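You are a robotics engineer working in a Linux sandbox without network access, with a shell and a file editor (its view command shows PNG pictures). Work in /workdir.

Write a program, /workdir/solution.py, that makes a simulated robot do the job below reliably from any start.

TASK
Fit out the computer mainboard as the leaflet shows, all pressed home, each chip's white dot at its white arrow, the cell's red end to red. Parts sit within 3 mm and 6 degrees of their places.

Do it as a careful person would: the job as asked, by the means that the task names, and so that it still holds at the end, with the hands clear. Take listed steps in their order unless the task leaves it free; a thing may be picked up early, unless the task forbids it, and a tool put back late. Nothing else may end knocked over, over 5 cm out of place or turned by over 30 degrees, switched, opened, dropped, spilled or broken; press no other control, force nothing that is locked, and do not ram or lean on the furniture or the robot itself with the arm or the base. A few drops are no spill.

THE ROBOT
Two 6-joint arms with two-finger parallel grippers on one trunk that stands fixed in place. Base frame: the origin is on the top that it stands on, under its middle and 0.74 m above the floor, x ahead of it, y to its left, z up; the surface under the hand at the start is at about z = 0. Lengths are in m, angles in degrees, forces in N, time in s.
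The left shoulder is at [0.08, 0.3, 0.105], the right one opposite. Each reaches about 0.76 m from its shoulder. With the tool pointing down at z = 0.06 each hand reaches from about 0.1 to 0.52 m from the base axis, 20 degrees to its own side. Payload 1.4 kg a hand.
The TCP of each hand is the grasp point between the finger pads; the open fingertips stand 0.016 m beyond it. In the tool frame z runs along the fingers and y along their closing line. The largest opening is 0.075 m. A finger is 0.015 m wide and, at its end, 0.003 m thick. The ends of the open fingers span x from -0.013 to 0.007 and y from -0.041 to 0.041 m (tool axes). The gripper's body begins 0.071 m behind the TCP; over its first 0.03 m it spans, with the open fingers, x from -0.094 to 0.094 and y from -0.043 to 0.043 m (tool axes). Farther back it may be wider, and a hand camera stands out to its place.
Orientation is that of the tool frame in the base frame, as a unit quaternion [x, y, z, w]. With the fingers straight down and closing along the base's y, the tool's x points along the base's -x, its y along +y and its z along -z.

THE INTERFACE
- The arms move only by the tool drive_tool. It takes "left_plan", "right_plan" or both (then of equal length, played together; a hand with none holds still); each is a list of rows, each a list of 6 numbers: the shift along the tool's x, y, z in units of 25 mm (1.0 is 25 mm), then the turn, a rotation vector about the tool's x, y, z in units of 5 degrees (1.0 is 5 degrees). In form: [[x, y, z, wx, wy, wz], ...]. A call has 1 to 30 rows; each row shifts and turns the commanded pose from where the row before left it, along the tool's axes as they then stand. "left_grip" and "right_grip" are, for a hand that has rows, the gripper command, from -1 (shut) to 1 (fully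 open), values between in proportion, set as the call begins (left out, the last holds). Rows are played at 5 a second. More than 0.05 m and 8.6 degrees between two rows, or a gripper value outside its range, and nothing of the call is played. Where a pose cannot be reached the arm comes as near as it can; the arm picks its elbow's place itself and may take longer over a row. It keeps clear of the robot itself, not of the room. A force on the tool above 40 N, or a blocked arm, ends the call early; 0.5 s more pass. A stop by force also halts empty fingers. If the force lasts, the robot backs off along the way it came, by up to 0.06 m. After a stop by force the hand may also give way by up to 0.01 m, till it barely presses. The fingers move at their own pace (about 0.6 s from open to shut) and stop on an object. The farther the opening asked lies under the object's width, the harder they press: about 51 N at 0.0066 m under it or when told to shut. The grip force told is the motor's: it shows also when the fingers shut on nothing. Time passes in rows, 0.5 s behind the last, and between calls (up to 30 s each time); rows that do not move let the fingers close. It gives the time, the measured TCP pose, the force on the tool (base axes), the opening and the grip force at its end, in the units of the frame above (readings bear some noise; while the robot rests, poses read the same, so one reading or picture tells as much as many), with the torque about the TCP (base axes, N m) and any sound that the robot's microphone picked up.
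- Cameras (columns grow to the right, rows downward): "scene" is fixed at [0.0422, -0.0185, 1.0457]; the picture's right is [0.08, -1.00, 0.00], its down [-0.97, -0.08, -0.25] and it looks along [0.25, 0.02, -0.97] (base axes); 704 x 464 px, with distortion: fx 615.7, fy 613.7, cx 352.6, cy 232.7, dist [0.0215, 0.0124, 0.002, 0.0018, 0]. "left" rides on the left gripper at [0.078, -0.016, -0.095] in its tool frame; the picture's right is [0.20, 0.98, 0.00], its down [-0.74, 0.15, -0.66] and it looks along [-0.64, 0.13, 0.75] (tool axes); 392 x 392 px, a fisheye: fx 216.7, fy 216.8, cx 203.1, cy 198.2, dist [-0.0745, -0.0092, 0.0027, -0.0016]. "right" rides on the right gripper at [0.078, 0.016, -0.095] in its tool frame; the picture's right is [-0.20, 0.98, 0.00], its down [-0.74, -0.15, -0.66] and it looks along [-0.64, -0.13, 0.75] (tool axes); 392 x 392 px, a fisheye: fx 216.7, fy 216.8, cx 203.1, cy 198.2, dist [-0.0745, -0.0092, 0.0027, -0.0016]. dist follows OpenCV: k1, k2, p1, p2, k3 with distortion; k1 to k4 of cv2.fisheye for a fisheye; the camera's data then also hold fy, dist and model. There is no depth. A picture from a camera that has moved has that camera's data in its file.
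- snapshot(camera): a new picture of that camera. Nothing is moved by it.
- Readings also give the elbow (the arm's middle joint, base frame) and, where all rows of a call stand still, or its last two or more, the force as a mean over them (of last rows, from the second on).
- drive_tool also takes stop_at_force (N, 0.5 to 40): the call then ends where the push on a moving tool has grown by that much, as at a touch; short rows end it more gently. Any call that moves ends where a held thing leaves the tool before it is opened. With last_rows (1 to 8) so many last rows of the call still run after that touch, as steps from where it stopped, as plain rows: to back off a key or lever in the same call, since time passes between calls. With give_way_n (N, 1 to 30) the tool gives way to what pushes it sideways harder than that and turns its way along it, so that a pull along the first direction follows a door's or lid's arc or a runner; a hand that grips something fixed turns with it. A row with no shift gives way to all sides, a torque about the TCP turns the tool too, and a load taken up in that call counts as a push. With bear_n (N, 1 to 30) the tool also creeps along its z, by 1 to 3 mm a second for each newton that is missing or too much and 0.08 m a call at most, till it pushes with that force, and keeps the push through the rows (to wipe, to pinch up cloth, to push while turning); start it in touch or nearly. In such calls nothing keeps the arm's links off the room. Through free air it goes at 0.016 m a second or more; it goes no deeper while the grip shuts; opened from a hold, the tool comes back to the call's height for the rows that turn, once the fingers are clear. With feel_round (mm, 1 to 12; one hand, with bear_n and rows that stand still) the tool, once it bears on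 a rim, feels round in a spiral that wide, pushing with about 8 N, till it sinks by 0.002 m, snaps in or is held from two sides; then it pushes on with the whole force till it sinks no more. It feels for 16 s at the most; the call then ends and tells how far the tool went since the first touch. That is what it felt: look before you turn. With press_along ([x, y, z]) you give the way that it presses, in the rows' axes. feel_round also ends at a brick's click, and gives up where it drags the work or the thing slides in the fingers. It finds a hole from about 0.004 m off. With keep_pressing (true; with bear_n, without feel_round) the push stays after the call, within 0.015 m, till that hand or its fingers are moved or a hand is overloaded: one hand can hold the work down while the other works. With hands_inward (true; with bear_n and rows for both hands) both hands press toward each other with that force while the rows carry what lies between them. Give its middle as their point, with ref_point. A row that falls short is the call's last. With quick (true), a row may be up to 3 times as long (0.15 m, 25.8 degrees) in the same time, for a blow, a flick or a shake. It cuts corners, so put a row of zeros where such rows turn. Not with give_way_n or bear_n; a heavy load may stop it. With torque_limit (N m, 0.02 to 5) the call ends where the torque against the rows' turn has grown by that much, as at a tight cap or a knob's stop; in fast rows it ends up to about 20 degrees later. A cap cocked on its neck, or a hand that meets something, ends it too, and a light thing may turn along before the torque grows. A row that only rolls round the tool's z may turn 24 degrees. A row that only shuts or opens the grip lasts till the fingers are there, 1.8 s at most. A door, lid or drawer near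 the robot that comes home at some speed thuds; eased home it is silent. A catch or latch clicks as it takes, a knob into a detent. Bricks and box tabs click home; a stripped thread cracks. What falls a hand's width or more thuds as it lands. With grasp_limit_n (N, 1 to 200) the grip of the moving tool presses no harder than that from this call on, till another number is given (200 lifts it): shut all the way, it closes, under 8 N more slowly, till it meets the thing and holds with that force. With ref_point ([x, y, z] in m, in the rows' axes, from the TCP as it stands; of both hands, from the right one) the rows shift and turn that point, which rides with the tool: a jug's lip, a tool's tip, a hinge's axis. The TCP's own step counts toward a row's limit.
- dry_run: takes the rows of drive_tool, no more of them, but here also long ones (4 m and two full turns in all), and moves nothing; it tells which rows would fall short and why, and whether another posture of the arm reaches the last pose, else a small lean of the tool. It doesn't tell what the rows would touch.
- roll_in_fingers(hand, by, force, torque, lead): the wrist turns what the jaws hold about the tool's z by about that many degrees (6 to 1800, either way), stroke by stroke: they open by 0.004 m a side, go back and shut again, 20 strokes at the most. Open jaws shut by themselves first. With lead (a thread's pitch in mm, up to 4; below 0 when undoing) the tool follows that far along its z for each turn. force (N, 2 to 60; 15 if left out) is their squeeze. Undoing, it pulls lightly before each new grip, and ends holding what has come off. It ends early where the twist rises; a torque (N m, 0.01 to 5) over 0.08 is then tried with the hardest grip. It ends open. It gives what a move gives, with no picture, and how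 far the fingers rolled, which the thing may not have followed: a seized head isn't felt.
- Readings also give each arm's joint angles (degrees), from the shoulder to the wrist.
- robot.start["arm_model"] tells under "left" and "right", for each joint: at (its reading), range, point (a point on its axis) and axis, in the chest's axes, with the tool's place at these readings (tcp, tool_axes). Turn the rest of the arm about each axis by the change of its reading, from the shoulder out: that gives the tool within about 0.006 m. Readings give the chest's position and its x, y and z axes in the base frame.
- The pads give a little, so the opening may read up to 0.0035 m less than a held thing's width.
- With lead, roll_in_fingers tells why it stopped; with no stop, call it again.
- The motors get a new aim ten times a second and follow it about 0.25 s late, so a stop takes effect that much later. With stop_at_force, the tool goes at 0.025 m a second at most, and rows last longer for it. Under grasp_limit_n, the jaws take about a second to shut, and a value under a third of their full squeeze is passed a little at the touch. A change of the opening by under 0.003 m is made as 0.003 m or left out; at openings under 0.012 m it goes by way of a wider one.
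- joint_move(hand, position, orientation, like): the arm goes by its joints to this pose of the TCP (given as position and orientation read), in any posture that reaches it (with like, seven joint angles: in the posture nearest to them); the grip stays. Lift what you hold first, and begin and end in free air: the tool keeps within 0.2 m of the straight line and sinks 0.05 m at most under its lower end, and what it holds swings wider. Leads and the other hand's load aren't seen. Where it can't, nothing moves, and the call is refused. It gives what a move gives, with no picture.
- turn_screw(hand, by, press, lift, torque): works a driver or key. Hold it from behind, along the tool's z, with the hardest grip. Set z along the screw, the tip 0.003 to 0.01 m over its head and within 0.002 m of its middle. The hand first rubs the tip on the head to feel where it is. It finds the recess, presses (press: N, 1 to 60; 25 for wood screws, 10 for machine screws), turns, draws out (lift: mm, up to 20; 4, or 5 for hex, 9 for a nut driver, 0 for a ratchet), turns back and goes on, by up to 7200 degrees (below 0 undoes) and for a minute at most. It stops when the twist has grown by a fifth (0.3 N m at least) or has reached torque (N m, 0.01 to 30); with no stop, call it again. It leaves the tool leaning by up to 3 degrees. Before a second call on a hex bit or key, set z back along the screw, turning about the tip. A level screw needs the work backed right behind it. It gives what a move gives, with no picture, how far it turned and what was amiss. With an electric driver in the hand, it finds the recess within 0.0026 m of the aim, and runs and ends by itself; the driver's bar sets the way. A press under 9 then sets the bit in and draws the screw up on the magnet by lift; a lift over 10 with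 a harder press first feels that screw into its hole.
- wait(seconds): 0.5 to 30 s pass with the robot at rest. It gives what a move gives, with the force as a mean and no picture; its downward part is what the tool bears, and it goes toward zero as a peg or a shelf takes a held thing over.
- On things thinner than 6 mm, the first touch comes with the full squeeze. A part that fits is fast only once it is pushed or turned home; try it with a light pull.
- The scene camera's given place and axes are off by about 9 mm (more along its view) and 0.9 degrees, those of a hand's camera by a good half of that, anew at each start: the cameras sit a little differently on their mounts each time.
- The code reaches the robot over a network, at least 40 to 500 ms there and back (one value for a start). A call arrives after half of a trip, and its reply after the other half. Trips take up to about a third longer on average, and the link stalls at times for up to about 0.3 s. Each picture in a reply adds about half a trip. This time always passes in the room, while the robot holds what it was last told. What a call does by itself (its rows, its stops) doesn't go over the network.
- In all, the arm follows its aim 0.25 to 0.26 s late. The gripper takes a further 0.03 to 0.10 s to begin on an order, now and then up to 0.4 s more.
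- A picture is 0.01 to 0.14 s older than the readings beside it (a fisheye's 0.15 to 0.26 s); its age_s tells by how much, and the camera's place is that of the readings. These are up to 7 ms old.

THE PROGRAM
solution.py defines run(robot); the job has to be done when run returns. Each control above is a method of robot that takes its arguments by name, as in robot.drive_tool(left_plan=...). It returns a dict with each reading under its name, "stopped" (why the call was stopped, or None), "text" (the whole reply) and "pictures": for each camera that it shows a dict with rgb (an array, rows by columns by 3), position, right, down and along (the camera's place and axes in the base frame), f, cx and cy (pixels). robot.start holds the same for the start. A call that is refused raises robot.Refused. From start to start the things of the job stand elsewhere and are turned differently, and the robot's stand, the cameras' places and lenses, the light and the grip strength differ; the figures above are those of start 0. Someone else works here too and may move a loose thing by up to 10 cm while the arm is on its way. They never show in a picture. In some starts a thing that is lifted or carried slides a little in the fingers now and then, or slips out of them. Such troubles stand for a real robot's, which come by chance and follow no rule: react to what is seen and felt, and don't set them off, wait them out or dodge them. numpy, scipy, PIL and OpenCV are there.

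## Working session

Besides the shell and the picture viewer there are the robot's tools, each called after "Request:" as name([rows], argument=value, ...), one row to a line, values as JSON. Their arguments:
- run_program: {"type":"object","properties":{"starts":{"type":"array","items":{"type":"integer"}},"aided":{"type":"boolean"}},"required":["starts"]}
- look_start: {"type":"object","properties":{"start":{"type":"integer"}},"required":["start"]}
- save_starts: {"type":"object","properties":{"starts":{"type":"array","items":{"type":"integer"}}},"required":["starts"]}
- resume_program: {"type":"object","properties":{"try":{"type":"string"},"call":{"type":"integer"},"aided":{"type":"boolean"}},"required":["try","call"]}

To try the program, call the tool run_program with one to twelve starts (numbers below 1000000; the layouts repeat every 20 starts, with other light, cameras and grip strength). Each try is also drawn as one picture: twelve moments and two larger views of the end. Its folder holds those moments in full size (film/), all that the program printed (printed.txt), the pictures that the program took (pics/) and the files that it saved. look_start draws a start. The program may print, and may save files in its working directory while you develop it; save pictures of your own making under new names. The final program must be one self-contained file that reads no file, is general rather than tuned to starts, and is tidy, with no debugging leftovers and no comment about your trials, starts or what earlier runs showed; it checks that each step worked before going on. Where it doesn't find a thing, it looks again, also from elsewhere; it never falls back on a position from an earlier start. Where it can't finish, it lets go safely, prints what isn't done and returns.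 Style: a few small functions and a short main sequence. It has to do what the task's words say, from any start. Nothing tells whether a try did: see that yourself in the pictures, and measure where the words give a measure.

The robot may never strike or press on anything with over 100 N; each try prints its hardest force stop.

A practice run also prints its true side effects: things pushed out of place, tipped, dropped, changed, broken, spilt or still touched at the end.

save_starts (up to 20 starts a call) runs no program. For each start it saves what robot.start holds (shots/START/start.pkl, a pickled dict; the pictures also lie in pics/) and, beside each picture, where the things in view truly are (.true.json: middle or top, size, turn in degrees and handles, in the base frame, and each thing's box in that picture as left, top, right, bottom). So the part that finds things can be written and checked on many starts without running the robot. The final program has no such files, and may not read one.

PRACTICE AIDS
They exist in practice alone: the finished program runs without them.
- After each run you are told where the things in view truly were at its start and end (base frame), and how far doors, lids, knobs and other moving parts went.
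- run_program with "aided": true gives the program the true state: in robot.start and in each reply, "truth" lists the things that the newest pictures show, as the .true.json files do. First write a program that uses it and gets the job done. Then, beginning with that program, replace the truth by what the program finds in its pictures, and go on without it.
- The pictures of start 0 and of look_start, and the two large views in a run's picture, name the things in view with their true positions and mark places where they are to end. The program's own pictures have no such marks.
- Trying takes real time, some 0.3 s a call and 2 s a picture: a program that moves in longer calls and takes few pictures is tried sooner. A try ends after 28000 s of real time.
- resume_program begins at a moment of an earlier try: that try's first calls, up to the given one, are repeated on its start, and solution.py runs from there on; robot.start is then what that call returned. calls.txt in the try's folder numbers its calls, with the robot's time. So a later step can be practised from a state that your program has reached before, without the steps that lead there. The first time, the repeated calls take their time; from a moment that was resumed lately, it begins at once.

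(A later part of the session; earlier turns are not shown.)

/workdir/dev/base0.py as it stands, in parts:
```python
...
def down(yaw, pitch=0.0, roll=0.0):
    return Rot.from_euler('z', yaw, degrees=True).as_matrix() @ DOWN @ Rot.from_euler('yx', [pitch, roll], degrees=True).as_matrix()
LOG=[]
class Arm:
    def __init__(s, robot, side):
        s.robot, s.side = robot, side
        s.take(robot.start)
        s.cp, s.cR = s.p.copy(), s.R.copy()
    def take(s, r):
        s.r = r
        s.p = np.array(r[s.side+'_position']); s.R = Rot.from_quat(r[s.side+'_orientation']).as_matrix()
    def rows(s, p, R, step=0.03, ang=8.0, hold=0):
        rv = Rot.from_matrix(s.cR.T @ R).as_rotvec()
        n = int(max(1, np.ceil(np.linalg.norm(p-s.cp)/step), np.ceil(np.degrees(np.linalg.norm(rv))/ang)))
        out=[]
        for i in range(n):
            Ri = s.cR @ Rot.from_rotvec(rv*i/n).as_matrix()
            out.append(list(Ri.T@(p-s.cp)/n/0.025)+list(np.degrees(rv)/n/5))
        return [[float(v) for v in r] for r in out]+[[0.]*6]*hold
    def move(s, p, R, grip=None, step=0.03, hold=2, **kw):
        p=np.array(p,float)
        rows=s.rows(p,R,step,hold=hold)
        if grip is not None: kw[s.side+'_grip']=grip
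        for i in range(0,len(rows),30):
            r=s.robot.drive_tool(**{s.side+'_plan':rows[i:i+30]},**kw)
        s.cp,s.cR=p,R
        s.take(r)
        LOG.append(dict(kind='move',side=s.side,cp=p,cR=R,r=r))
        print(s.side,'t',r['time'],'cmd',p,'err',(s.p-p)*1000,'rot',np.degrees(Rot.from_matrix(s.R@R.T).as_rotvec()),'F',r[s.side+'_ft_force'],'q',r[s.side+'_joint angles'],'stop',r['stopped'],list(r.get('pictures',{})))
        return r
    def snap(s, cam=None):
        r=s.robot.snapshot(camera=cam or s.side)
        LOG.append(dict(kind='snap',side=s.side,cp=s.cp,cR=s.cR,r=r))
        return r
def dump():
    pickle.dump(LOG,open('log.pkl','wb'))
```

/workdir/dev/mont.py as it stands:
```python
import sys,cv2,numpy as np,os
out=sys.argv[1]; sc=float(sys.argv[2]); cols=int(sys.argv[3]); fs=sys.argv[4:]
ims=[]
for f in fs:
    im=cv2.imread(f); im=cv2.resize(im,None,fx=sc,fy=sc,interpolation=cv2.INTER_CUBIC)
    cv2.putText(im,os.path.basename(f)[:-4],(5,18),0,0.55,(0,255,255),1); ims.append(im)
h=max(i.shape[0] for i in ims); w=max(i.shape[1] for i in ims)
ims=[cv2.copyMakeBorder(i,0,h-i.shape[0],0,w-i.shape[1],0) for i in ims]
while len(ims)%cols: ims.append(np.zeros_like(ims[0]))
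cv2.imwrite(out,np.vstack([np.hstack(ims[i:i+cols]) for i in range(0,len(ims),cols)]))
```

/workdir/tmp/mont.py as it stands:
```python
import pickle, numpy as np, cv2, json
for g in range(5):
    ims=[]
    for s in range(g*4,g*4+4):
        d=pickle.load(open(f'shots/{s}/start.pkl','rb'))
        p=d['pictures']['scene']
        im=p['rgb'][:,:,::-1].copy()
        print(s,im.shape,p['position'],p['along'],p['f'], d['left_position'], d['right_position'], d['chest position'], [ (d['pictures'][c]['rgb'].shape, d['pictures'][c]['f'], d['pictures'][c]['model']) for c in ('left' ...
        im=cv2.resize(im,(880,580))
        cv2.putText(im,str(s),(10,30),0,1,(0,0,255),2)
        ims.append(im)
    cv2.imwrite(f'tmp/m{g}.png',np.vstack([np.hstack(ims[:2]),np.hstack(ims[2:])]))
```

```bash
cd /workdir; cat > dev/kin.py <<'E'
import numpy as np
from scipy.spatial.transform import Rotation as Rot
class Kin:
    def __init__(s, start, side):
        m=start['arm_model'][side]; use=[i for i,a in enumerate(m['axis']) if any(a)]
        s.use=use
        s.at=np.radians(m['at'])[use]; s.lim=np.radians(m['range'])[use]
        s.pt=np.array(m['point'])[use]+start['chest position']; s.ax=np.array(m['axis'])[use]; s.ax/=np.linalg.norm(s.ax,axis=1)[:,None]
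        s.p0=np.array(m['tcp'])+start['chest position']; s.R0=Rot.from_matrix(np.array(m['tool_axes']).T).as_matrix()
    def fk(s,q):
        R=np.eye(3); t=np.zeros(3); A=[];P=[]
        for a,p,d in zip(s.ax,s.pt,q-s.at):
            A.append(R@a); P.append(R@p+t)
            Q=Rot.from_rotvec(a*d).as_matrix()
            t=R@(p-Q@p)+t; R=R@Q
        p=R@s.p0+t; A=np.array(A); P=np.array(P)
        return p,R@s.R0,np.vstack([np.cross(A,p-P).T,A.T])
    def ik(s,p,R,q):
        q=q.copy()
        for _ in range(40):
            pp,RR,J=s.fk(q)
            e=np.r_[p-pp,Rot.from_matrix(R@RR.T).as_rotvec()]
            if abs(e).max()<1e-5: return q
            d=np.linalg.solve(J.T@J+1e-5*np.eye(6),J.T@e)
            q+=d*min(1,0.4/abs(d).max())
        return None
E
python3 - <<'E'
import sys; sys.path.insert(0,'dev')
from kin import *
import pickle
np.set_printoptions(precision=2,suppress=True)
st=pickle.load(open('shots/14/start.pkl','rb'))
L=pickle.load(open('runs/004_start14/log.pkl','rb'))
for side in ('left','right'):
    K=Kin(st,side); E=[]
    for e in L:
        if e['kind']=='move' and e['side']==side:
            r=e['r']; p,R,J=K.fk(np.radians(r[side+'_joint angles'])[K.use])
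            E.append(np.r_[(p-r[side+'_position'])*1000,np.degrees(Rot.from_matrix(R@Rot.from_quat(r[side+'_orientation']).as_matrix().T).as_rotvec())])
    E=np.array(E); print(side,E.mean(0),E.std(0),abs(E).max(0))
E
ls runs/004_start14/pics/*left.png | tail -4; P=runs/004_start14/pics;  python3 dev/mont.py tmp/a.png 2 2 $(ls $P/*left.png | tail -4)
```

```text
left [ 0.06 -0.01 -0.09 -0.    0.01 -0.  ] [0.2  0.17 0.24 0.05 0.05 0.06] [0.46 0.52 0.51 0.12 0.12 0.17]
right [-0.11 -0.03 -0.11 -0.    0.03 -0.01] [0.17 0.21 0.22 0.06 0.06 0.05] [0.49 0.66 0.66 0.13 0.14 0.13]
runs/004_start14/pics/209_left.png
runs/004_start14/pics/211_left.png
runs/004_start14/pics/213_left.png
runs/004_start14/pics/216_left.png
```

View /workdir/tmp/a.png

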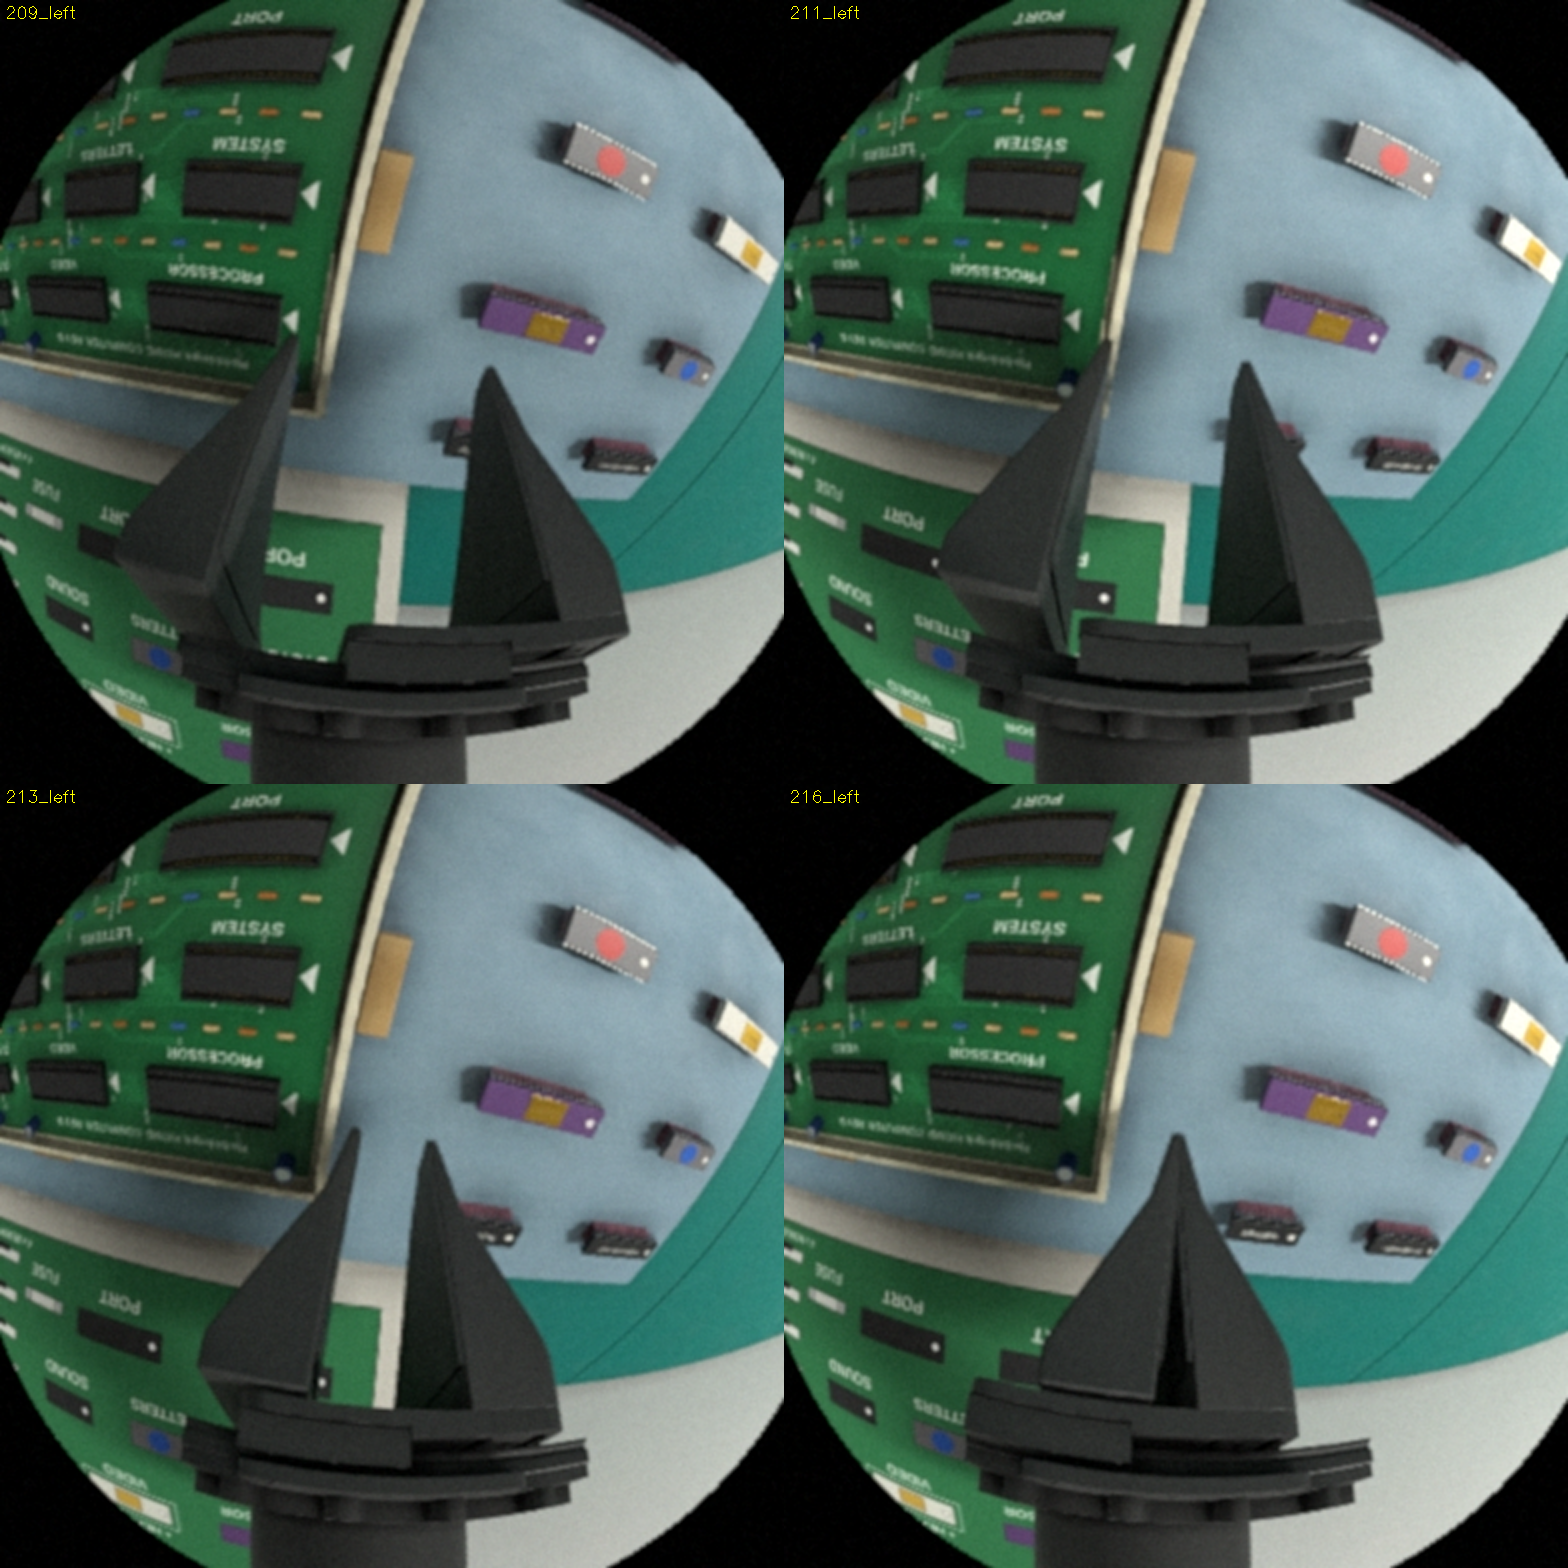

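```bash
cd /workdir; python3 - <<'E'
s=open('dev/base0.py').read()
s=s.replace("        s.cp, s.cR = s.p.copy(), s.R.copy()\n","        s.cp, s.cR = s.p.copy(), s.R.copy()\n        s.K=Kin(robot.start,side)\n")
s=s.replace("        rows=s.rows(p,R,step,hold=hold)\n","""        rows=s.rows(p,R,step,hold=hold)
        q=s.K.ik(p,R,np.radians(s.r[s.side+'_joint angles'])[s.K.use])
        if q is None or (q<s.K.lim[:,0]).any() or (q>s.K.lim[:,1]).any():
            print('skip',p); return None
""")
s=s.replace("        LOG.append(dict(kind='move'","        if 'out of reach' in r['text'] or r['stopped']:\n            s.cp,s.cR=s.p.copy(),s.R.copy(); print('resync',p,r['text'][-300:].split('\\n')[-3:])\n        LOG.append(dict(kind='move'")
import re
s=re.sub(r"        print\(s.side,'t'.*\n","",s)
open('dev/base0.py','w').write(s)
E
cat > dev/ex3.py <<'E'
def run(robot):
    L=Arm(robot,'left'); Rr=Arm(robot,'right')
    def go(A,x,y,z,yaw,pitch=0,roll=0,grip=None):
        if A.move([x,y,z],down(yaw,pitch,roll),grip=grip,hold=3): A.snap()
    try:
        L.move([0.3,0.35,0.15],down(0))
        for a in [(0.3,-0.2,0.075,90),(0.34,-0.3,0.08,90),(0.3,-0.1,0.09,90),
                  (0.41,-0.07,0.075,90),(0.41,-0.02,0.07,90),(0.39,0.03,0.07,90),(0.35,0.06,0.07,90),(0.31,0.08,0.07,90),(0.31,0.02,0.07,90),(0.31,-0.04,0.07,90),(0.36,-0.02,0.10,90),(0.36,-0.02,0.07,135),(0.33,0.03,0.07,135),(0.36,0.01,0.07,45),(0.38,-0.04,0.07,45),(0.33,-0.07,0.07,0),(0.38,-0.07,0.07,0),(0.43,-0.07,0.07,0),(0.39,-0.02,0.07,0),(0.36,-0.01,0.07,0),(0.33,0.03,0.07,0),(0.38,-0.06,0.065,0,-25),(0.32,-0.03,0.065,0,-25),(0.42,-0.04,0.06,0,-30),(0.36,-0.1,0.08,-45),(0.40,-0.1,0.07,-70),(0.36,-0.04,0.075,20)]:
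            go(Rr,*a)
        go(Rr,0.36,-0.04,0.075,90)
        p=np.array([0.36,-0.04,0.075])
        for ax in range(3):
            for d in [1,1,1,1,1,1,-1,-1,-1,-1,-1,-1]:
                p[ax]+=d*0.001
                Rr.move(p.copy(),down(90),hold=1); Rr.snap()
        for g in (0.5,0,-0.5,-1):
            Rr.move([0.40,-0.16,0.07],down(0),grip=g,hold=5); Rr.snap()
        Rr.move([0.30,-0.16,0.10],down(80,-30),grip=1)
        Rr.move([0.30,-0.10,0.10],down(90,-45),grip=1)
        for yaw,g in ((0,1),(-45,1),(-90,1),(-90,-1),(-135,-1),(-45,-1),(0,-1),(45,-1)):
            L.move([0.30,0.09,0.10],down(yaw),grip=g,hold=4); Rr.snap(); L.snap()
    finally:
        dump()
E
cat dev/kin.py dev/base0.py dev/ex3.py > solution.py
```

```text
(no output)
```

Request:
run_program(starts=[14])

```text
start 14: the program ran to its end; ended at 169 s after 157 calls; force stops 0; side effects: none; picture: runs/005_start14/film.png
truly, at the start (base frame, m): processor chip middle [0.393, 0.258, 0.024], turned -90.0 degrees; video chip middle [0.323, 0.346, 0.024], turned -90.0 degrees; clock crystal middle [0.253, 0.346, 0.024], turned -90.0 degrees; red-spot program chip middle [0.323, 0.258, 0.024], turned -90.0 degrees; blue-spot program chip middle [0.393, 0.346, 0.024], turned -90.0 degrees; sound chip middle [0.463, 0.258, 0.024], turned -90.0 degrees; port chip middle [0.463, 0.346, 0.024], turned -90.0 degrees; port chip middle [0.253, 0.258, 0.024], turned 90.0 degrees; clock cell middle [0.477, -0.209, 0.027], turned -90.0 degrees; ceramic fuse middle [0.482, -0.294, 0.026], turned -90.0 degrees; modulator can middle [0.345, -0.349, 0.019], turned 39.0 degrees; memory module middle [0.243, -0.229, 0.024], turned -90.0 degrees; memory module middle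 [0.282, -0.229, 0.024], turned -90.0 degrees; memory module middle [0.321, -0.229, 0.024], turned -90.0 degrees; memory module middle [0.36, -0.229, 0.024], turned -90.0 degrees; heat sink middle [0.256, -0.307, 0.023], turned -21.0 degrees
truly, at the end (base frame, m): video chip middle [0.323, 0.346, 0.024], turned -90.0 degrees; clock crystal middle [0.253, 0.346, 0.024], turned -90.0 degrees; red-spot program chip middle [0.323, 0.258, 0.024], turned -90.0 degrees; port chip middle [0.463, 0.346, 0.024], turned -90.0 degrees; port chip middle [0.253, 0.258, 0.024], turned 90.0 degrees; clock cell middle [0.477, -0.209, 0.027], turned -90.0 degrees; ceramic fuse middle [0.482, -0.294, 0.026], turned -90.0 degrees; modulator can middle [0.345, -0.349, 0.019], turned 39.0 degrees; memory module middle [0.243, -0.229, 0.024], turned -90.0 degrees; memory module middle [0.282, -0.229, 0.024], turned -90.0 degrees; memory module middle [0.321, -0.229, 0.024], turned -90.0 degrees; memory module middle [0.36, -0.229, 0.024], turned -90.0 degrees; computer mainboard middle [0.363, 0.026, 0.027], turned -90.0 degrees; mainboard project board middle [0.363, 0.026, 0.013], turned -90.0 degrees; mainboard leaflet middle [0.613, 0.026, 0.133], turned -90.0 degrees; monitor plug middle [0.351, 0.503, 0.006], turned -90.0 degrees
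skip [0.39 0.03 0.07]
skip [0.35 0.06 0.07]
skip [0.31 0.08 0.07]
```

```bash
cd /workdir; P=runs/005_start14/pics;  python3 - <<'E'
import glob,cv2,numpy as np
fs=sorted(glob.glob('runs/005_start14/pics/*right.png'))[-8:]
ims=[cv2.resize(cv2.rotate(cv2.imread(f),cv2.ROTATE_180)[110:330,80:300],None,fx=2.2,fy=2.2,interpolation=cv2.INTER_CUBIC) for f in fs]
cv2.imwrite('tmp/a.png',np.vstack([np.hstack(ims[:4]),np.hstack(ims[4:])]))
import pickle
L=pickle.load(open('runs/005_start14/log.pkl','rb'))
mv=[e for e in L if e['kind']=='move' and e['side']=='right']
i0=[i for i,e in enumerate(mv) if abs(e['cp']-[0.361,-0.04,0.075]).max()<1e-6][0]
for e in mv[i0-1:i0+36]: print(((e['cp']-[0.36,-0.04,0.075])*1000).round(1),((np.array(e['r']['right_position'])-[0.36,-0.04,0.075])*1000).round(1),e['r']['right_joint angles'])
E
```

```text
[0. 0. 0.] [ 0.1 -0.8 -2.7] [45.3, 36.4, 0.0, 68.6, 75.5, 90.0, -44.2]
[1. 0. 0.] [ 0.8 -1.1 -2.7] [45.2, 36.4, 0.0, 68.5, 75.5, 90.0, -44.4]
[2. 0. 0.] [ 0.8 -1.1 -2.7] [45.2, 36.4, 0.0, 68.5, 75.5, 90.0, -44.4]
[3. 0. 0.] [ 1.8 -0.7 -1.7] [45.1, 36.4, 0.0, 68.2, 75.6, 90.0, -44.4]
[4. 0. 0.] [ 3.2 -0.3 -0.5] [45.0, 36.5, 0.0, 67.9, 75.7, 90.0, -44.9]
[5. 0. 0.] [4.6 0.  0.3] [45.0, 36.6, 0.0, 67.4, 75.8, 90.0, -45.0]
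[6. 0. 0.] [6.  1.  0.4] [44.9, 37.0, 0.0, 66.8, 75.9, 90.0, -45.1]
[5. 0. 0.] [5.5 1.6 0.5] [45.0, 36.9, 0.0, 66.8, 75.9, 90.0, -45.0]
[4. 0. 0.] [ 4.6  1.4 -0.2] [45.1, 36.9, 0.0, 67.1, 75.9, 90.0, -45.0]
[3. 0. 0.] [ 3.6  0.4 -1.4] [45.1, 36.9, 0.0, 67.4, 75.9, 90.0, -45.0]
[2. 0. 0.] [ 2.4  0.4 -1.7] [45.2, 36.8, 0.0, 67.7, 75.8, 90.0, -45.0]
[1. 0. 0.] [ 1.7 -0.1 -1.3] [45.2, 36.6, 0.0, 67.9, 75.9, 90.0, -45.0]
[0. 0. 0.] [ 1.9  0.  -1.4] [45.2, 36.6, 0.0, 67.9, 75.8, 90.0, -45.0]
[0. 1. 0.] [ 1.   0.5 -2.1] [45.3, 36.6, 0.0, 68.1, 75.7, 90.0, -44.8]
[0. 2. 0.] [ 0.5  0.9 -2.1] [45.4, 36.6, 0.0, 68.1, 75.7, 90.0, -44.7]
[0. 3. 0.] [ 1.   1.9 -1.2] [45.5, 36.6, 0.0, 67.8, 75.8, 90.0, -44.7]
[0. 4. 0.] [ 1.   2.  -1.1] [45.5, 36.6, 0.0, 67.8, 75.8, 90.0, -44.7]
[0. 5. 0.] [0.8 4.5 1.2] [45.7, 36.7, 0.0, 67.1, 76.0, 90.0, -44.4]
[0. 6. 0.] [0.8 4.5 1.2] [45.7, 36.7, 0.0, 67.1, 76.0, 90.0, -44.4]
[0. 5. 0.] [0.9 4.7 1.1] [45.7, 36.7, 0.0, 67.1, 75.9, 90.0, -44.4]
[0. 4. 0.] [ 0.3  3.7 -0.5] [45.7, 36.6, 0.0, 67.5, 75.8, 90.0, -44.4]
[0. 3. 0.] [ 0.1  3.4 -0.7] [45.7, 36.6, 0.0, 67.6, 75.8, 90.0, -44.4]
[0. 2. 0.] [-0.4  2.2 -2. ] [45.6, 36.6, 0.0, 67.9, 75.7, 90.0, -44.4]
[0. 1. 0.] [ 0.   1.5 -2.2] [45.5, 36.6, 0.0, 68.1, 75.6, 90.0, -44.5]
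[0. 0. 0.] [ 0.   1.5 -2.2] [45.5, 36.6, 0.0, 68.1, 75.6, 90.0, -44.5]
[0. 0. 1.] [ 0.1  1.3 -2. ] [45.5, 36.6, 0.0, 68.1, 75.7, 90.0, -44.5]
[0. 0. 2.] [ 0.1  1.1 -1.9] [45.5, 36.6, 0.0, 68.1, 75.7, 90.0, -44.5]
[0. 0. 3.] [-0.2  0.6 -1.4] [45.4, 36.5, 0.0, 68.1, 75.8, 90.0, -44.5]
[0. 0. 4.] [0.1 1.  1.1] [45.5, 36.5, 0.0, 67.6, 76.3, 90.0, -44.5]
[0. 0. 5.] [0.3 0.7 2.5] [45.4, 36.5, 0.0, 67.2, 76.6, 90.0, -44.5]
[0. 0. 6.] [0.5 0.5 2.9] [45.4, 36.4, 0.0, 67.2, 76.6, 90.0, -44.6]
[0. 0. 5.] [0.2 0.8 2.7] [45.4, 36.5, 0.0, 67.2, 76.6, 90.0, -44.5]
[0. 0. 4.] [0.4 1.  2.5] [45.5, 36.5, 0.0, 67.2, 76.6, 90.0, -44.5]
[0. 0. 3.] [0.2 0.4 1.2] [45.4, 36.4, 0.0, 67.5, 76.4, 90.0, -44.5]
[0. 0. 2.] [-0.3  0.7 -0.2] [45.5, 36.4, 0.0, 67.9, 76.1, 90.0, -44.5]
[0. 0. 1.] [-0.3  0.6 -0.2] [45.5, 36.4, 0.0, 67.9, 76.1, 90.0, -44.5]
[0. 0. 0.] [-0.9  0.1 -1.7] [45.4, 36.3, 0.0, 68.5, 75.7, 90.0, -44.5]
```

View /workdir/tmp/a.png

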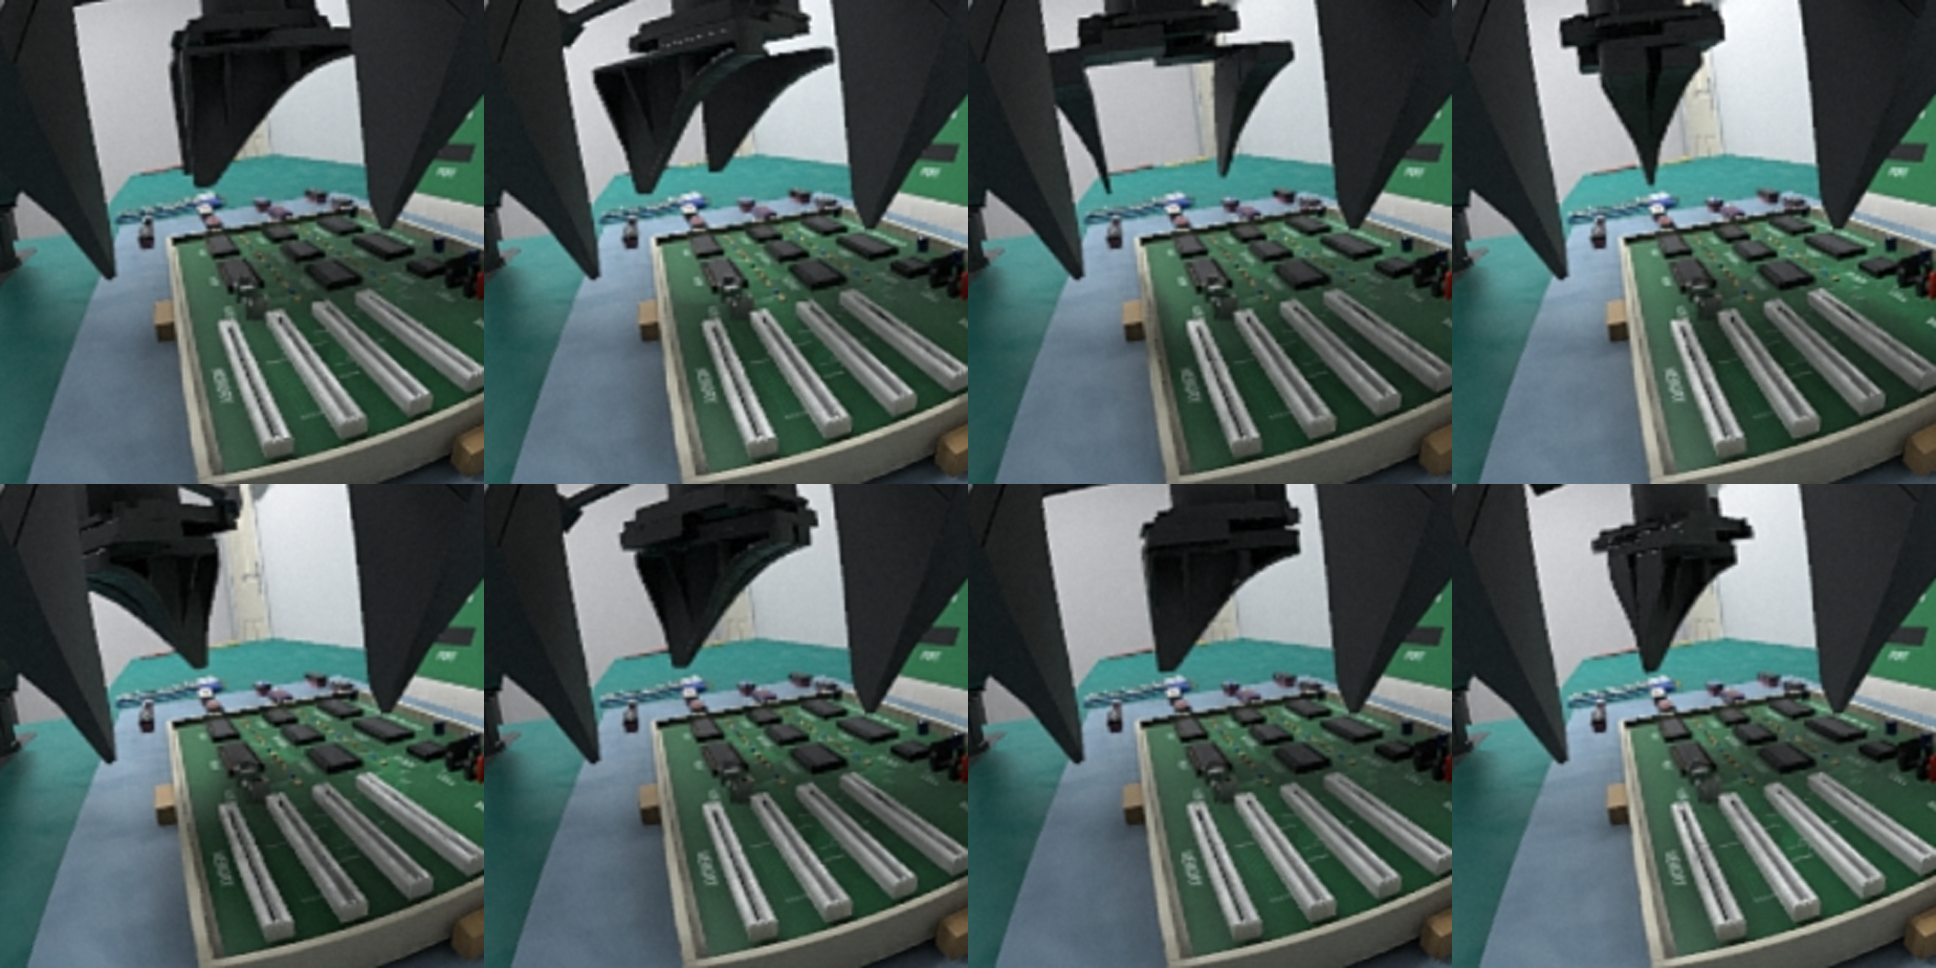

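```bash
cd /workdir; cat > dev/cam.py <<'E'
import numpy as np, cv2, pickle
from scipy.spatial.transform import Rotation as Rot
np.set_printoptions(precision=3,suppress=True,linewidth=170)
F=np.array([216.7,216.8]); C=np.array([203.1,198.2]); D=np.array([-0.0745,-0.0092,0.0027,-0.0016])
def proj(P):
    r=np.hypot(P[...,0],P[...,1])+1e-12; th=np.arctan2(r,P[...,2]); t2=th*th
    d=th*(1+t2*(D[0]+t2*(D[1]+t2*(D[2]+t2*D[3]))))
    return P[...,:2]*(d/r)[...,None]*F+C
_th=np.linspace(0,1.4,2000); _d=_th*(1+_th**2*(D[0]+_th**2*(D[1]+_th**2*(D[2]+_th**2*D[3]))))
def rays(uv):
    m=(uv-C)/F; d=np.linalg.norm(m,axis=-1)+1e-12; th=np.interp(d,_d,_th)
    return np.concatenate([m*(np.sin(th)/d)[...,None],np.cos(th)[...,None]],-1)
def pose_of(p):
    R=Rot.from_matrix(np.array([p['right'],p['down'],p['along']]).T).as_matrix()
    return R,np.array(p['position'])*1000-np.array([363,26,0])
def load(run):
    L=pickle.load(open(f'runs/{run}/log.pkl','rb')); out=[]; last=None
    for e in L:
        if e['kind']=='move': last=e['r']
        else:
            for c,p in e['r']['pictures'].items():
                if c=='scene': continue
                R,t=pose_of(p); out.append(dict(run=run,side=c,rgb=p['rgb'],R=R,t=t,open=last[c+'_opening'],r=last))
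    return out
def ortho(v,z,x0,x1,y0,y1,res,img=None,interp=cv2.INTER_CUBIC):
    xs=np.arange(x1,x0,-res); ys=np.arange(y1,y0,-res)
    P=np.stack([*np.meshgrid(xs,ys,indexing='ij'),np.full((len(xs),len(ys)),float(z))],-1)
    Q=(P-v['t'])@v['R']; uv=proj(Q).astype(np.float32)
    bad=(Q[...,2]<0.3*np.linalg.norm(Q,axis=-1)); uv[bad]=-10
    return cv2.remap(v['rgb'] if img is None else img,uv[...,0],uv[...,1],interp),uv,Q
def grip_mask(side,run_views):
    g=np.median([v['rgb'].max(2) for v in run_views],0); s=np.percentile([v['rgb'].max(2) for v in run_views],85,axis=0)
    return cv2.dilate((s<95).astype(np.uint8),np.ones((9,9),np.uint8))
E
cat > dev/ba.py <<'E'
import sys; sys.path.insert(0,'dev')
from cam import *
from scipy.optimize import least_squares
from scipy.sparse import lil_matrix
V=[]
for run in ('003_start0','004_start14','004_start18','005_start14'):
    vs=load(run)
    for side in ('left','right'):
        w=[v for v in vs if v['side']==side and v['open']>0.07]
        if not w: continue
        m=grip_mask(side,w if len(w)>10 else [v for v in load('004_start14') if v['side']==side and v['open']>.07])
        last=None
        for v in w:
            v['mask']=m
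            if last is not None and np.linalg.norm(v['t']-last['t'])<10: continue
            last=v; V.append(v)
print(len(V))
pickle.dump(V,open('tmp/V_all.pkl','wb'))
sift=cv2.SIFT_create(contrastThreshold=0.02)
res=0.45; B=[]
for v in V:
    o,uv,Q=ortho(v,30,-110,110,-180,180,res)
    m,_,_=ortho(v,30,-110,110,-180,180,res,img=1-v['mask'],interp=cv2.INTER_NEAREST)
    dist=np.linalg.norm(Q,axis=-1); cosi=(v['t'][2]-30)/dist
    m=(m>0)&(dist/np.sqrt(np.maximum(cosi,1e-3))<260)
    if m.mean()<0.2: continue
    k,d=sift.detectAndCompute(o[...,1],m.astype(np.uint8))
    if len(k)<50: continue
    pt=np.array([a.pt for a in k]); 
    v['xy']=np.c_[110-pt[:,1]*res,180-pt[:,0]*res]
    v['uv']=proj((np.c_[v['xy'],np.full(len(k),30.)]-v['t'])@v['R']); v['d']=d; B.append(v)
print(len(B))
bf=cv2.BFMatcher(); par={}
def find(a):
    while par.setdefault(a,a)!=a: par[a]=par[par[a]]; a=par[a]
    return a
for i in range(len(B)):
    for j in range(i):
        g=(np.linalg.norm(B[i]['xy'][:,None]-B[j]['xy'][None],axis=-1)<28).astype(np.uint8)
        ms=[m[0] for m in bf.knnMatch(B[i]['d'],B[j]['d'],k=2,mask=g) if len(m)==2 and m[0].distance<0.65*m[1].distance and m[0].distance<220]
        if len(ms)<15: continue
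        a=np.array([B[i]['xy'][m.queryIdx] for m in ms]); b=np.array([B[j]['xy'][m.trainIdx] for m in ms])
        H,inl=cv2.findHomography(a,b,cv2.RANSAC,0.7)
        if H is None or inl.sum()<15: continue
        for m,o in zip(ms,inl[:,0]):
            if o: par[find((i,m.queryIdx))]=find((j,m.trainIdx))
tr={}
for a in list(par): tr.setdefault(find(a),[]).append(a)
tr=[t for t in tr.values() if len(t)>=4 and len({a[0] for a in t})==len(t)]
cnt=np.bincount([a[0] for t in tr for a in t],minlength=len(B)); print(len(tr),cnt)
ci=np.array([a[0] for t in tr for a in t]); pi=np.array([n for n,t in enumerate(tr) for a in t]); uv=np.array([B[a[0]]['uv'][a[1]] for t in tr for a in t])
X0=np.array([np.r_[np.mean([B[a[0]]['xy'][a[1]] for a in t],0),30] for t in tr])
R0=np.array([v['R'] for v in B]); t0=np.array([v['t'] for v in B]); nb=len(B)
def un(x):
    c=x[:nb*6].reshape(-1,6); return Rot.from_rotvec(c[:,:3]/100).as_matrix()@R0,t0+c[:,3:],x[nb*6:].reshape(-1,3),c
def f(x):
    R,t,X,c=un(x)
    return np.r_[(proj(np.einsum('ni,nij->nj',X[pi]-t[ci],R[ci]))-uv).ravel(),(c*0.03).ravel(),(X[:,2]-X[:,2].mean()*0-30)*0.003]
S=lil_matrix((len(uv)*2+nb*6+len(tr),nb*6+len(tr)*3),dtype=int)
for n in range(len(uv)):
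    S[2*n:2*n+2,ci[n]*6:ci[n]*6+6]=1; S[2*n:2*n+2,nb*6+pi[n]*3:nb*6+pi[n]*3+3]=1
for n in range(nb*6): S[len(uv)*2+n,n]=1
for n in range(len(tr)): S[len(uv)*2+nb*6+n,nb*6+3*n+2]=1
x=np.r_[np.zeros(nb*6),X0.ravel()]
import scipy.sparse as sp, scipy.sparse.linalg as spl
from scipy.optimize._numdiff import approx_derivative, group_columns
S=S.tocsr(); G=group_columns(S)
for it in range(25):
    r=f(x); J=approx_derivative(f,x,method='2-point',abs_step=1e-4,sparsity=(S,G))
    w=np.ones(len(r)); k=max(0.4,10*0.6**it); w[:len(uv)*2]=1/(1+(r[:len(uv)*2]/k)**2)
    H=J.T@sp.diags(w)@J; x-=spl.spsolve((H+1e-6*sp.eye(len(x))).tocsc(),J.T@(w*r))
R,t,X,c=un(x); print(np.median(abs(f(x)[:len(uv)*2])))
print(np.percentile(X[:,2],[5,25,50,75,95]))
for v,a,b,n in zip(B,R,t,cnt): v['R0'],v['t0']=v['R'],v['t']; v['R'],v['t'],v['n']=a,b,n
pickle.dump(([v for v in B if v['n']>15],X),open('tmp/BA.pkl','wb'))
for v,cc in list(zip(B,c))[::3]: print(v['run'],v['side'],v['n'],np.degrees(cc[:3]/100),cc[3:])
E
time python3 dev/ba.py
```

```text
170
68
1171 [220 154 178 263 377 104 384   0   0   5  12 120  50 183 239 166 228 281 169 250  93 250 194 235 236  54 169   5 102 220 311 250 291 296 219 347 146 349 272 314 332  98
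 263   4  21  36  80   0   0  30  12   7   0  35 110  88  86 187 132 238 191 129 131  84 114  37 104   2]
0.1339698151421942
[26.72  27.486 28.437 29.076 30.395]
003_start0 left 220 [ 1.964 -0.165  0.783] [ 1.142  0.361 11.71 ]
003_start0 left 263 [ 2.064 -0.215  0.739] [ 1.303 -0.563  9.649]
003_start0 left 384 [1.717 0.331 0.442] [-2.747 -3.71   6.699]
003_start0 right 5 [-2.849  0.683 -0.13 ] [-3.118 -3.242  3.558]
004_start14 left 50 [1.426 0.769 1.9  ] [ 2.57   4.733 -1.908]
004_start14 left 166 [2.024 0.404 1.84 ] [ 2.493  4.359 -1.045]
004_start14 left 169 [1.826 1.061 1.661] [ 3.191  2.153 -3.511]
004_start14 left 250 [2.972 1.333 1.643] [ 2.067  1.143 -4.269]
004_start14 left 236 [3.261 1.019 1.766] [ 2.55   1.774 -5.665]
004_start14 right 5 [-0.649  0.113 -0.589] [3.445 0.313 5.406]
004_start18 left 311 [-0.845 -0.837 -0.553] [-4.742 -6.819 -2.256]
004_start18 left 296 [-0.896 -0.794 -0.818] [ -5.582 -10.016  -3.551]
004_start18 left 146 [-0.222 -1.341 -0.932] [-2.805 -4.645 -1.084]
004_start18 left 314 [-0.167 -1.575 -0.619] [ 0.218 -4.816 -3.768]
004_start18 left 263 [ 0.238 -1.407 -0.888] [-2.499 -2.934  1.134]
005_start14 left 36 [ 2.516 -0.002  2.131] [ 1.579  3.726 -1.26 ]
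005_start14 right 0 [0. 0. 0.] [0. 0. 0.]
005_start14 right 7 [-0.399  0.534 -0.407] [-1.344  3.423  2.636]
005_start14 right 110 [-1.236 -0.674 -0.235] [-0.751  7.229  0.817]
005_start14 right 187 [-1.653 -0.612 -0.4  ] [ 3.042  3.149 -1.181]
005_start14 right 191 [-1.483 -0.908 -0.491] [ 3.258  3.178 -2.458]
005_start14 right 84 [-0.953 -0.745 -1.037] [2.823 3.355 1.429]
005_start14 right 104 [-1.491 -0.76  -0.655] [ 2.56   4.055 -0.184]
real	1m30.525s
user	1m29.728s
sys	0m4.133s
```

```bash
cd /workdir; cat > dev/mosaic.py <<'E'
import sys; sys.path.insert(0,'dev')
from cam import *
B,X=pickle.load(open('tmp/BA.pkl','rb'))
w=np.ones(len(X))
for it in range(30):
    A=np.c_[X[:,:2],np.ones(len(X))]; c=np.linalg.lstsq(A*w[:,None],X[:,2]*w,rcond=None)[0]; r=X[:,2]-A@c; w=1/(1+(r/max(0.1,0.8**it))**2)
print(c,np.histogram(r,np.arange(-1,9,.25)))
n=np.array([-c[0],-c[1],1]); n/=np.linalg.norm(n); Q=Rot.align_vectors([[0,0,1]],[n])[0].as_matrix(); o=np.array([0,0,c[2]])
for v in B: v['R']=Q@v['R']; v['t']=Q@(v['t']-o)+[0,0,28]
def mosaic(B,z,x0,x1,y0,y1,res,p=6):
    acc=0;W=0
    for v in B:
        im,uv,Q=ortho(v,z,x0,x1,y0,y1,res); m,_,_=ortho(v,z,x0,x1,y0,y1,res,img=1-v['mask'],interp=cv2.INTER_NEAREST)
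        d=np.linalg.norm(Q,axis=-1); w=m*(120/d)**p*((v['t'][2]-z)/d)**p*(1 if (v['run'],v['side']) in (('003_start0','left'),('005_start14','right')) else .1)
        acc=acc+im*w[...,None]; W=W+w
    return (acc/(W[...,None]+1e-12)).clip(0,255).astype(np.uint8)
if __name__=='__main__':
    pickle.dump(B,open('tmp/BA2.pkl','wb'))
    im=mosaic(B,28,-105,105,-175,175,0.18)
    im=(255*(im/255.)**0.7).astype(np.uint8)[...,::-1].copy()
    for y in range(-170,171,10): cv2.putText(im,str(y),(int((175-y)/.18)-14,14),0,.4,(0,255,255),1); cv2.line(im,(int((175-y)/.18),16),(int((175-y)/.18),26),(0,255,255))
    for x in range(-100,101,10): cv2.putText(im,str(x),(0,int((105-x)/.18)+4),0,.4,(0,255,255),1); cv2.line(im,(34,int((105-x)/.18)),(44,int((105-x)/.18)),(0,255,255))
    cv2.imwrite('tmp/a.png',im)
E
python3 dev/mosaic.py
```

```text
[-0.02   0.003 27.958] (array([  5,  24, 104, 330, 341, 120,  47,  32,  21,  33,  37,  20,  15,   6,   1,   6,   3,   0,   0,   2,   3,   1,   2,   3,   1,   0,   0,   1,   1,   0,   1,   1,
         0,   1,   0,   0,   0,   0,   0]), array([-1.  , -0.75, -0.5 , -0.25,  0.  ,  0.25,  0.5 ,  0.75,  1.  ,  1.25,  1.5 ,  1.75,  2.  ,  2.25,  2.5 ,  2.75,  3.  ,  3.25,  3.5 ,  3.75,  4.  ,  4.25,  4.5 ,
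        4.75,  5.  ,  5.25,  5.5 ,  5.75,  6.  ,  6.25,  6.5 ,  6.75,  7.  ,  7.25,  7.5 ,  7.75,  8.  ,  8.25,  8.5 ,  8.75]))
```

View /workdir/tmp/a.png

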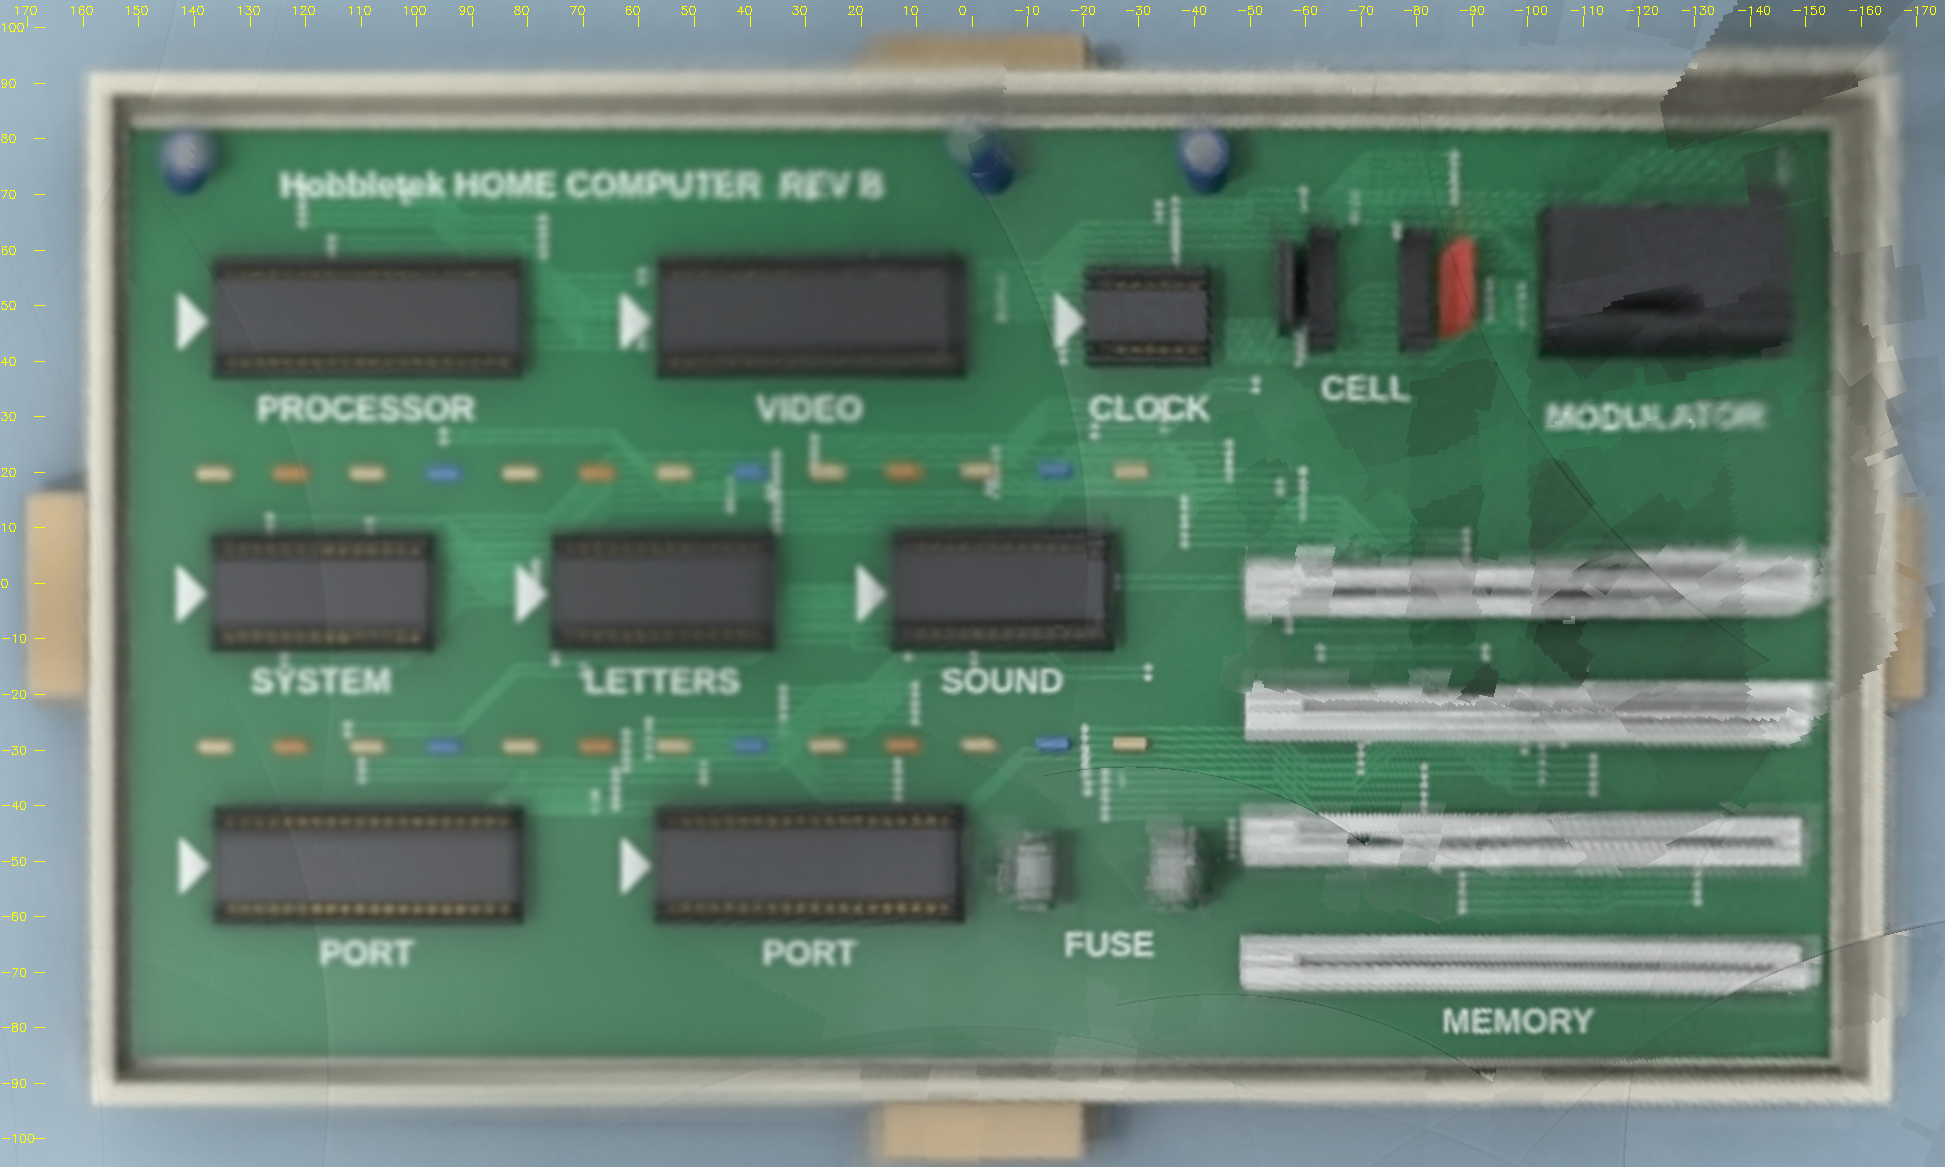

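```bash
cd /workdir; cat >> dev/cam.py <<'E'
def zoom(v,P,half,n=300,gamma=0.7,up=(0,0,1),draw=None):
    d=np.array(P,float)-v['t']; L=np.linalg.norm(d); d/=L
    r=np.cross(d,up); 
    if np.linalg.norm(r)<0.2: r=np.cross(d,[1,0,0])
    r/=np.linalg.norm(r); w=np.cross(d,r)
    g=np.linspace(-half,half,n); W=d*L+g[None,:,None]*r+g[:,None,None]*w
    uv=proj(W@v['R']).astype(np.float32)
    im=cv2.remap(v['rgb'],uv[...,0],uv[...,1],cv2.INTER_LANCZOS4)
    im=(255*(im/255.)**gamma).astype(np.uint8)[...,::-1].copy()
    if draw is not None:
        Q=draw-v['t']; s=L/(Q@d); x=(Q@r*s+half)/(2*half)*(n-1); y=(Q@w*s+half)/(2*half)*(n-1)
        for a,b,k in zip(x,y,s):
            if k>0 and 0<=a<n-1 and 0<=b<n-1: im[int(round(b)),int(round(a))]=(255,0,255)
    cv2.putText(im,'%.0f %.0f %.0f'%tuple(v['t']-P),(2,12),0,.4,(0,255,255),1)
    return im
def best_views(B,P,k,minang=14):
    c=[]
    for v in B:
        Q=(np.array(P,float)-v['t'])@v['R']; uv=proj(Q)
        if Q[2]<0.62*np.linalg.norm(Q) or uv.min()<15 or uv.max()>377 or v['mask'][int(uv[1])-12:int(uv[1])+12,int(uv[0])-12:int(uv[0])+12].any(): continue
        c.append((np.linalg.norm(Q)*(1 if (v['run'],v['side']) in (('003_start0','left'),('005_start14','right'),('004_start14','right')) else 1.25),v))
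    c.sort(key=lambda a:a[0]); out=[]
    for _,v in c:
        d=v['t']-P; d/=np.linalg.norm(d)
        if all(d@e<np.cos(np.radians(minang)) for e,_ in out): out.append((d,v))
    return [v for _,v in out[:k]]
def sheet(rows):
    n=max(len(r) for r in rows); return np.vstack([np.hstack(r+[np.zeros_like(rows[0][0])]*(n-len(r))) for r in rows])
E
python3 - <<'E'
import sys; sys.path.insert(0,'dev')
from cam import *
B=pickle.load(open('tmp/BA2.pkl','rb'))
rows=[]
for P,h in (((53,-72,36),26),((54,-123,32),32),((-52,-24,33),22),((48,-31,31),18),((-2,-60,33),20)):
    rows.append([zoom(v,P,h,n=310,gamma=0.55) for v in best_views(B,P,6)])
cv2.imwrite('tmp/a.png',sheet(rows))
E
```

```text
(no output)
```

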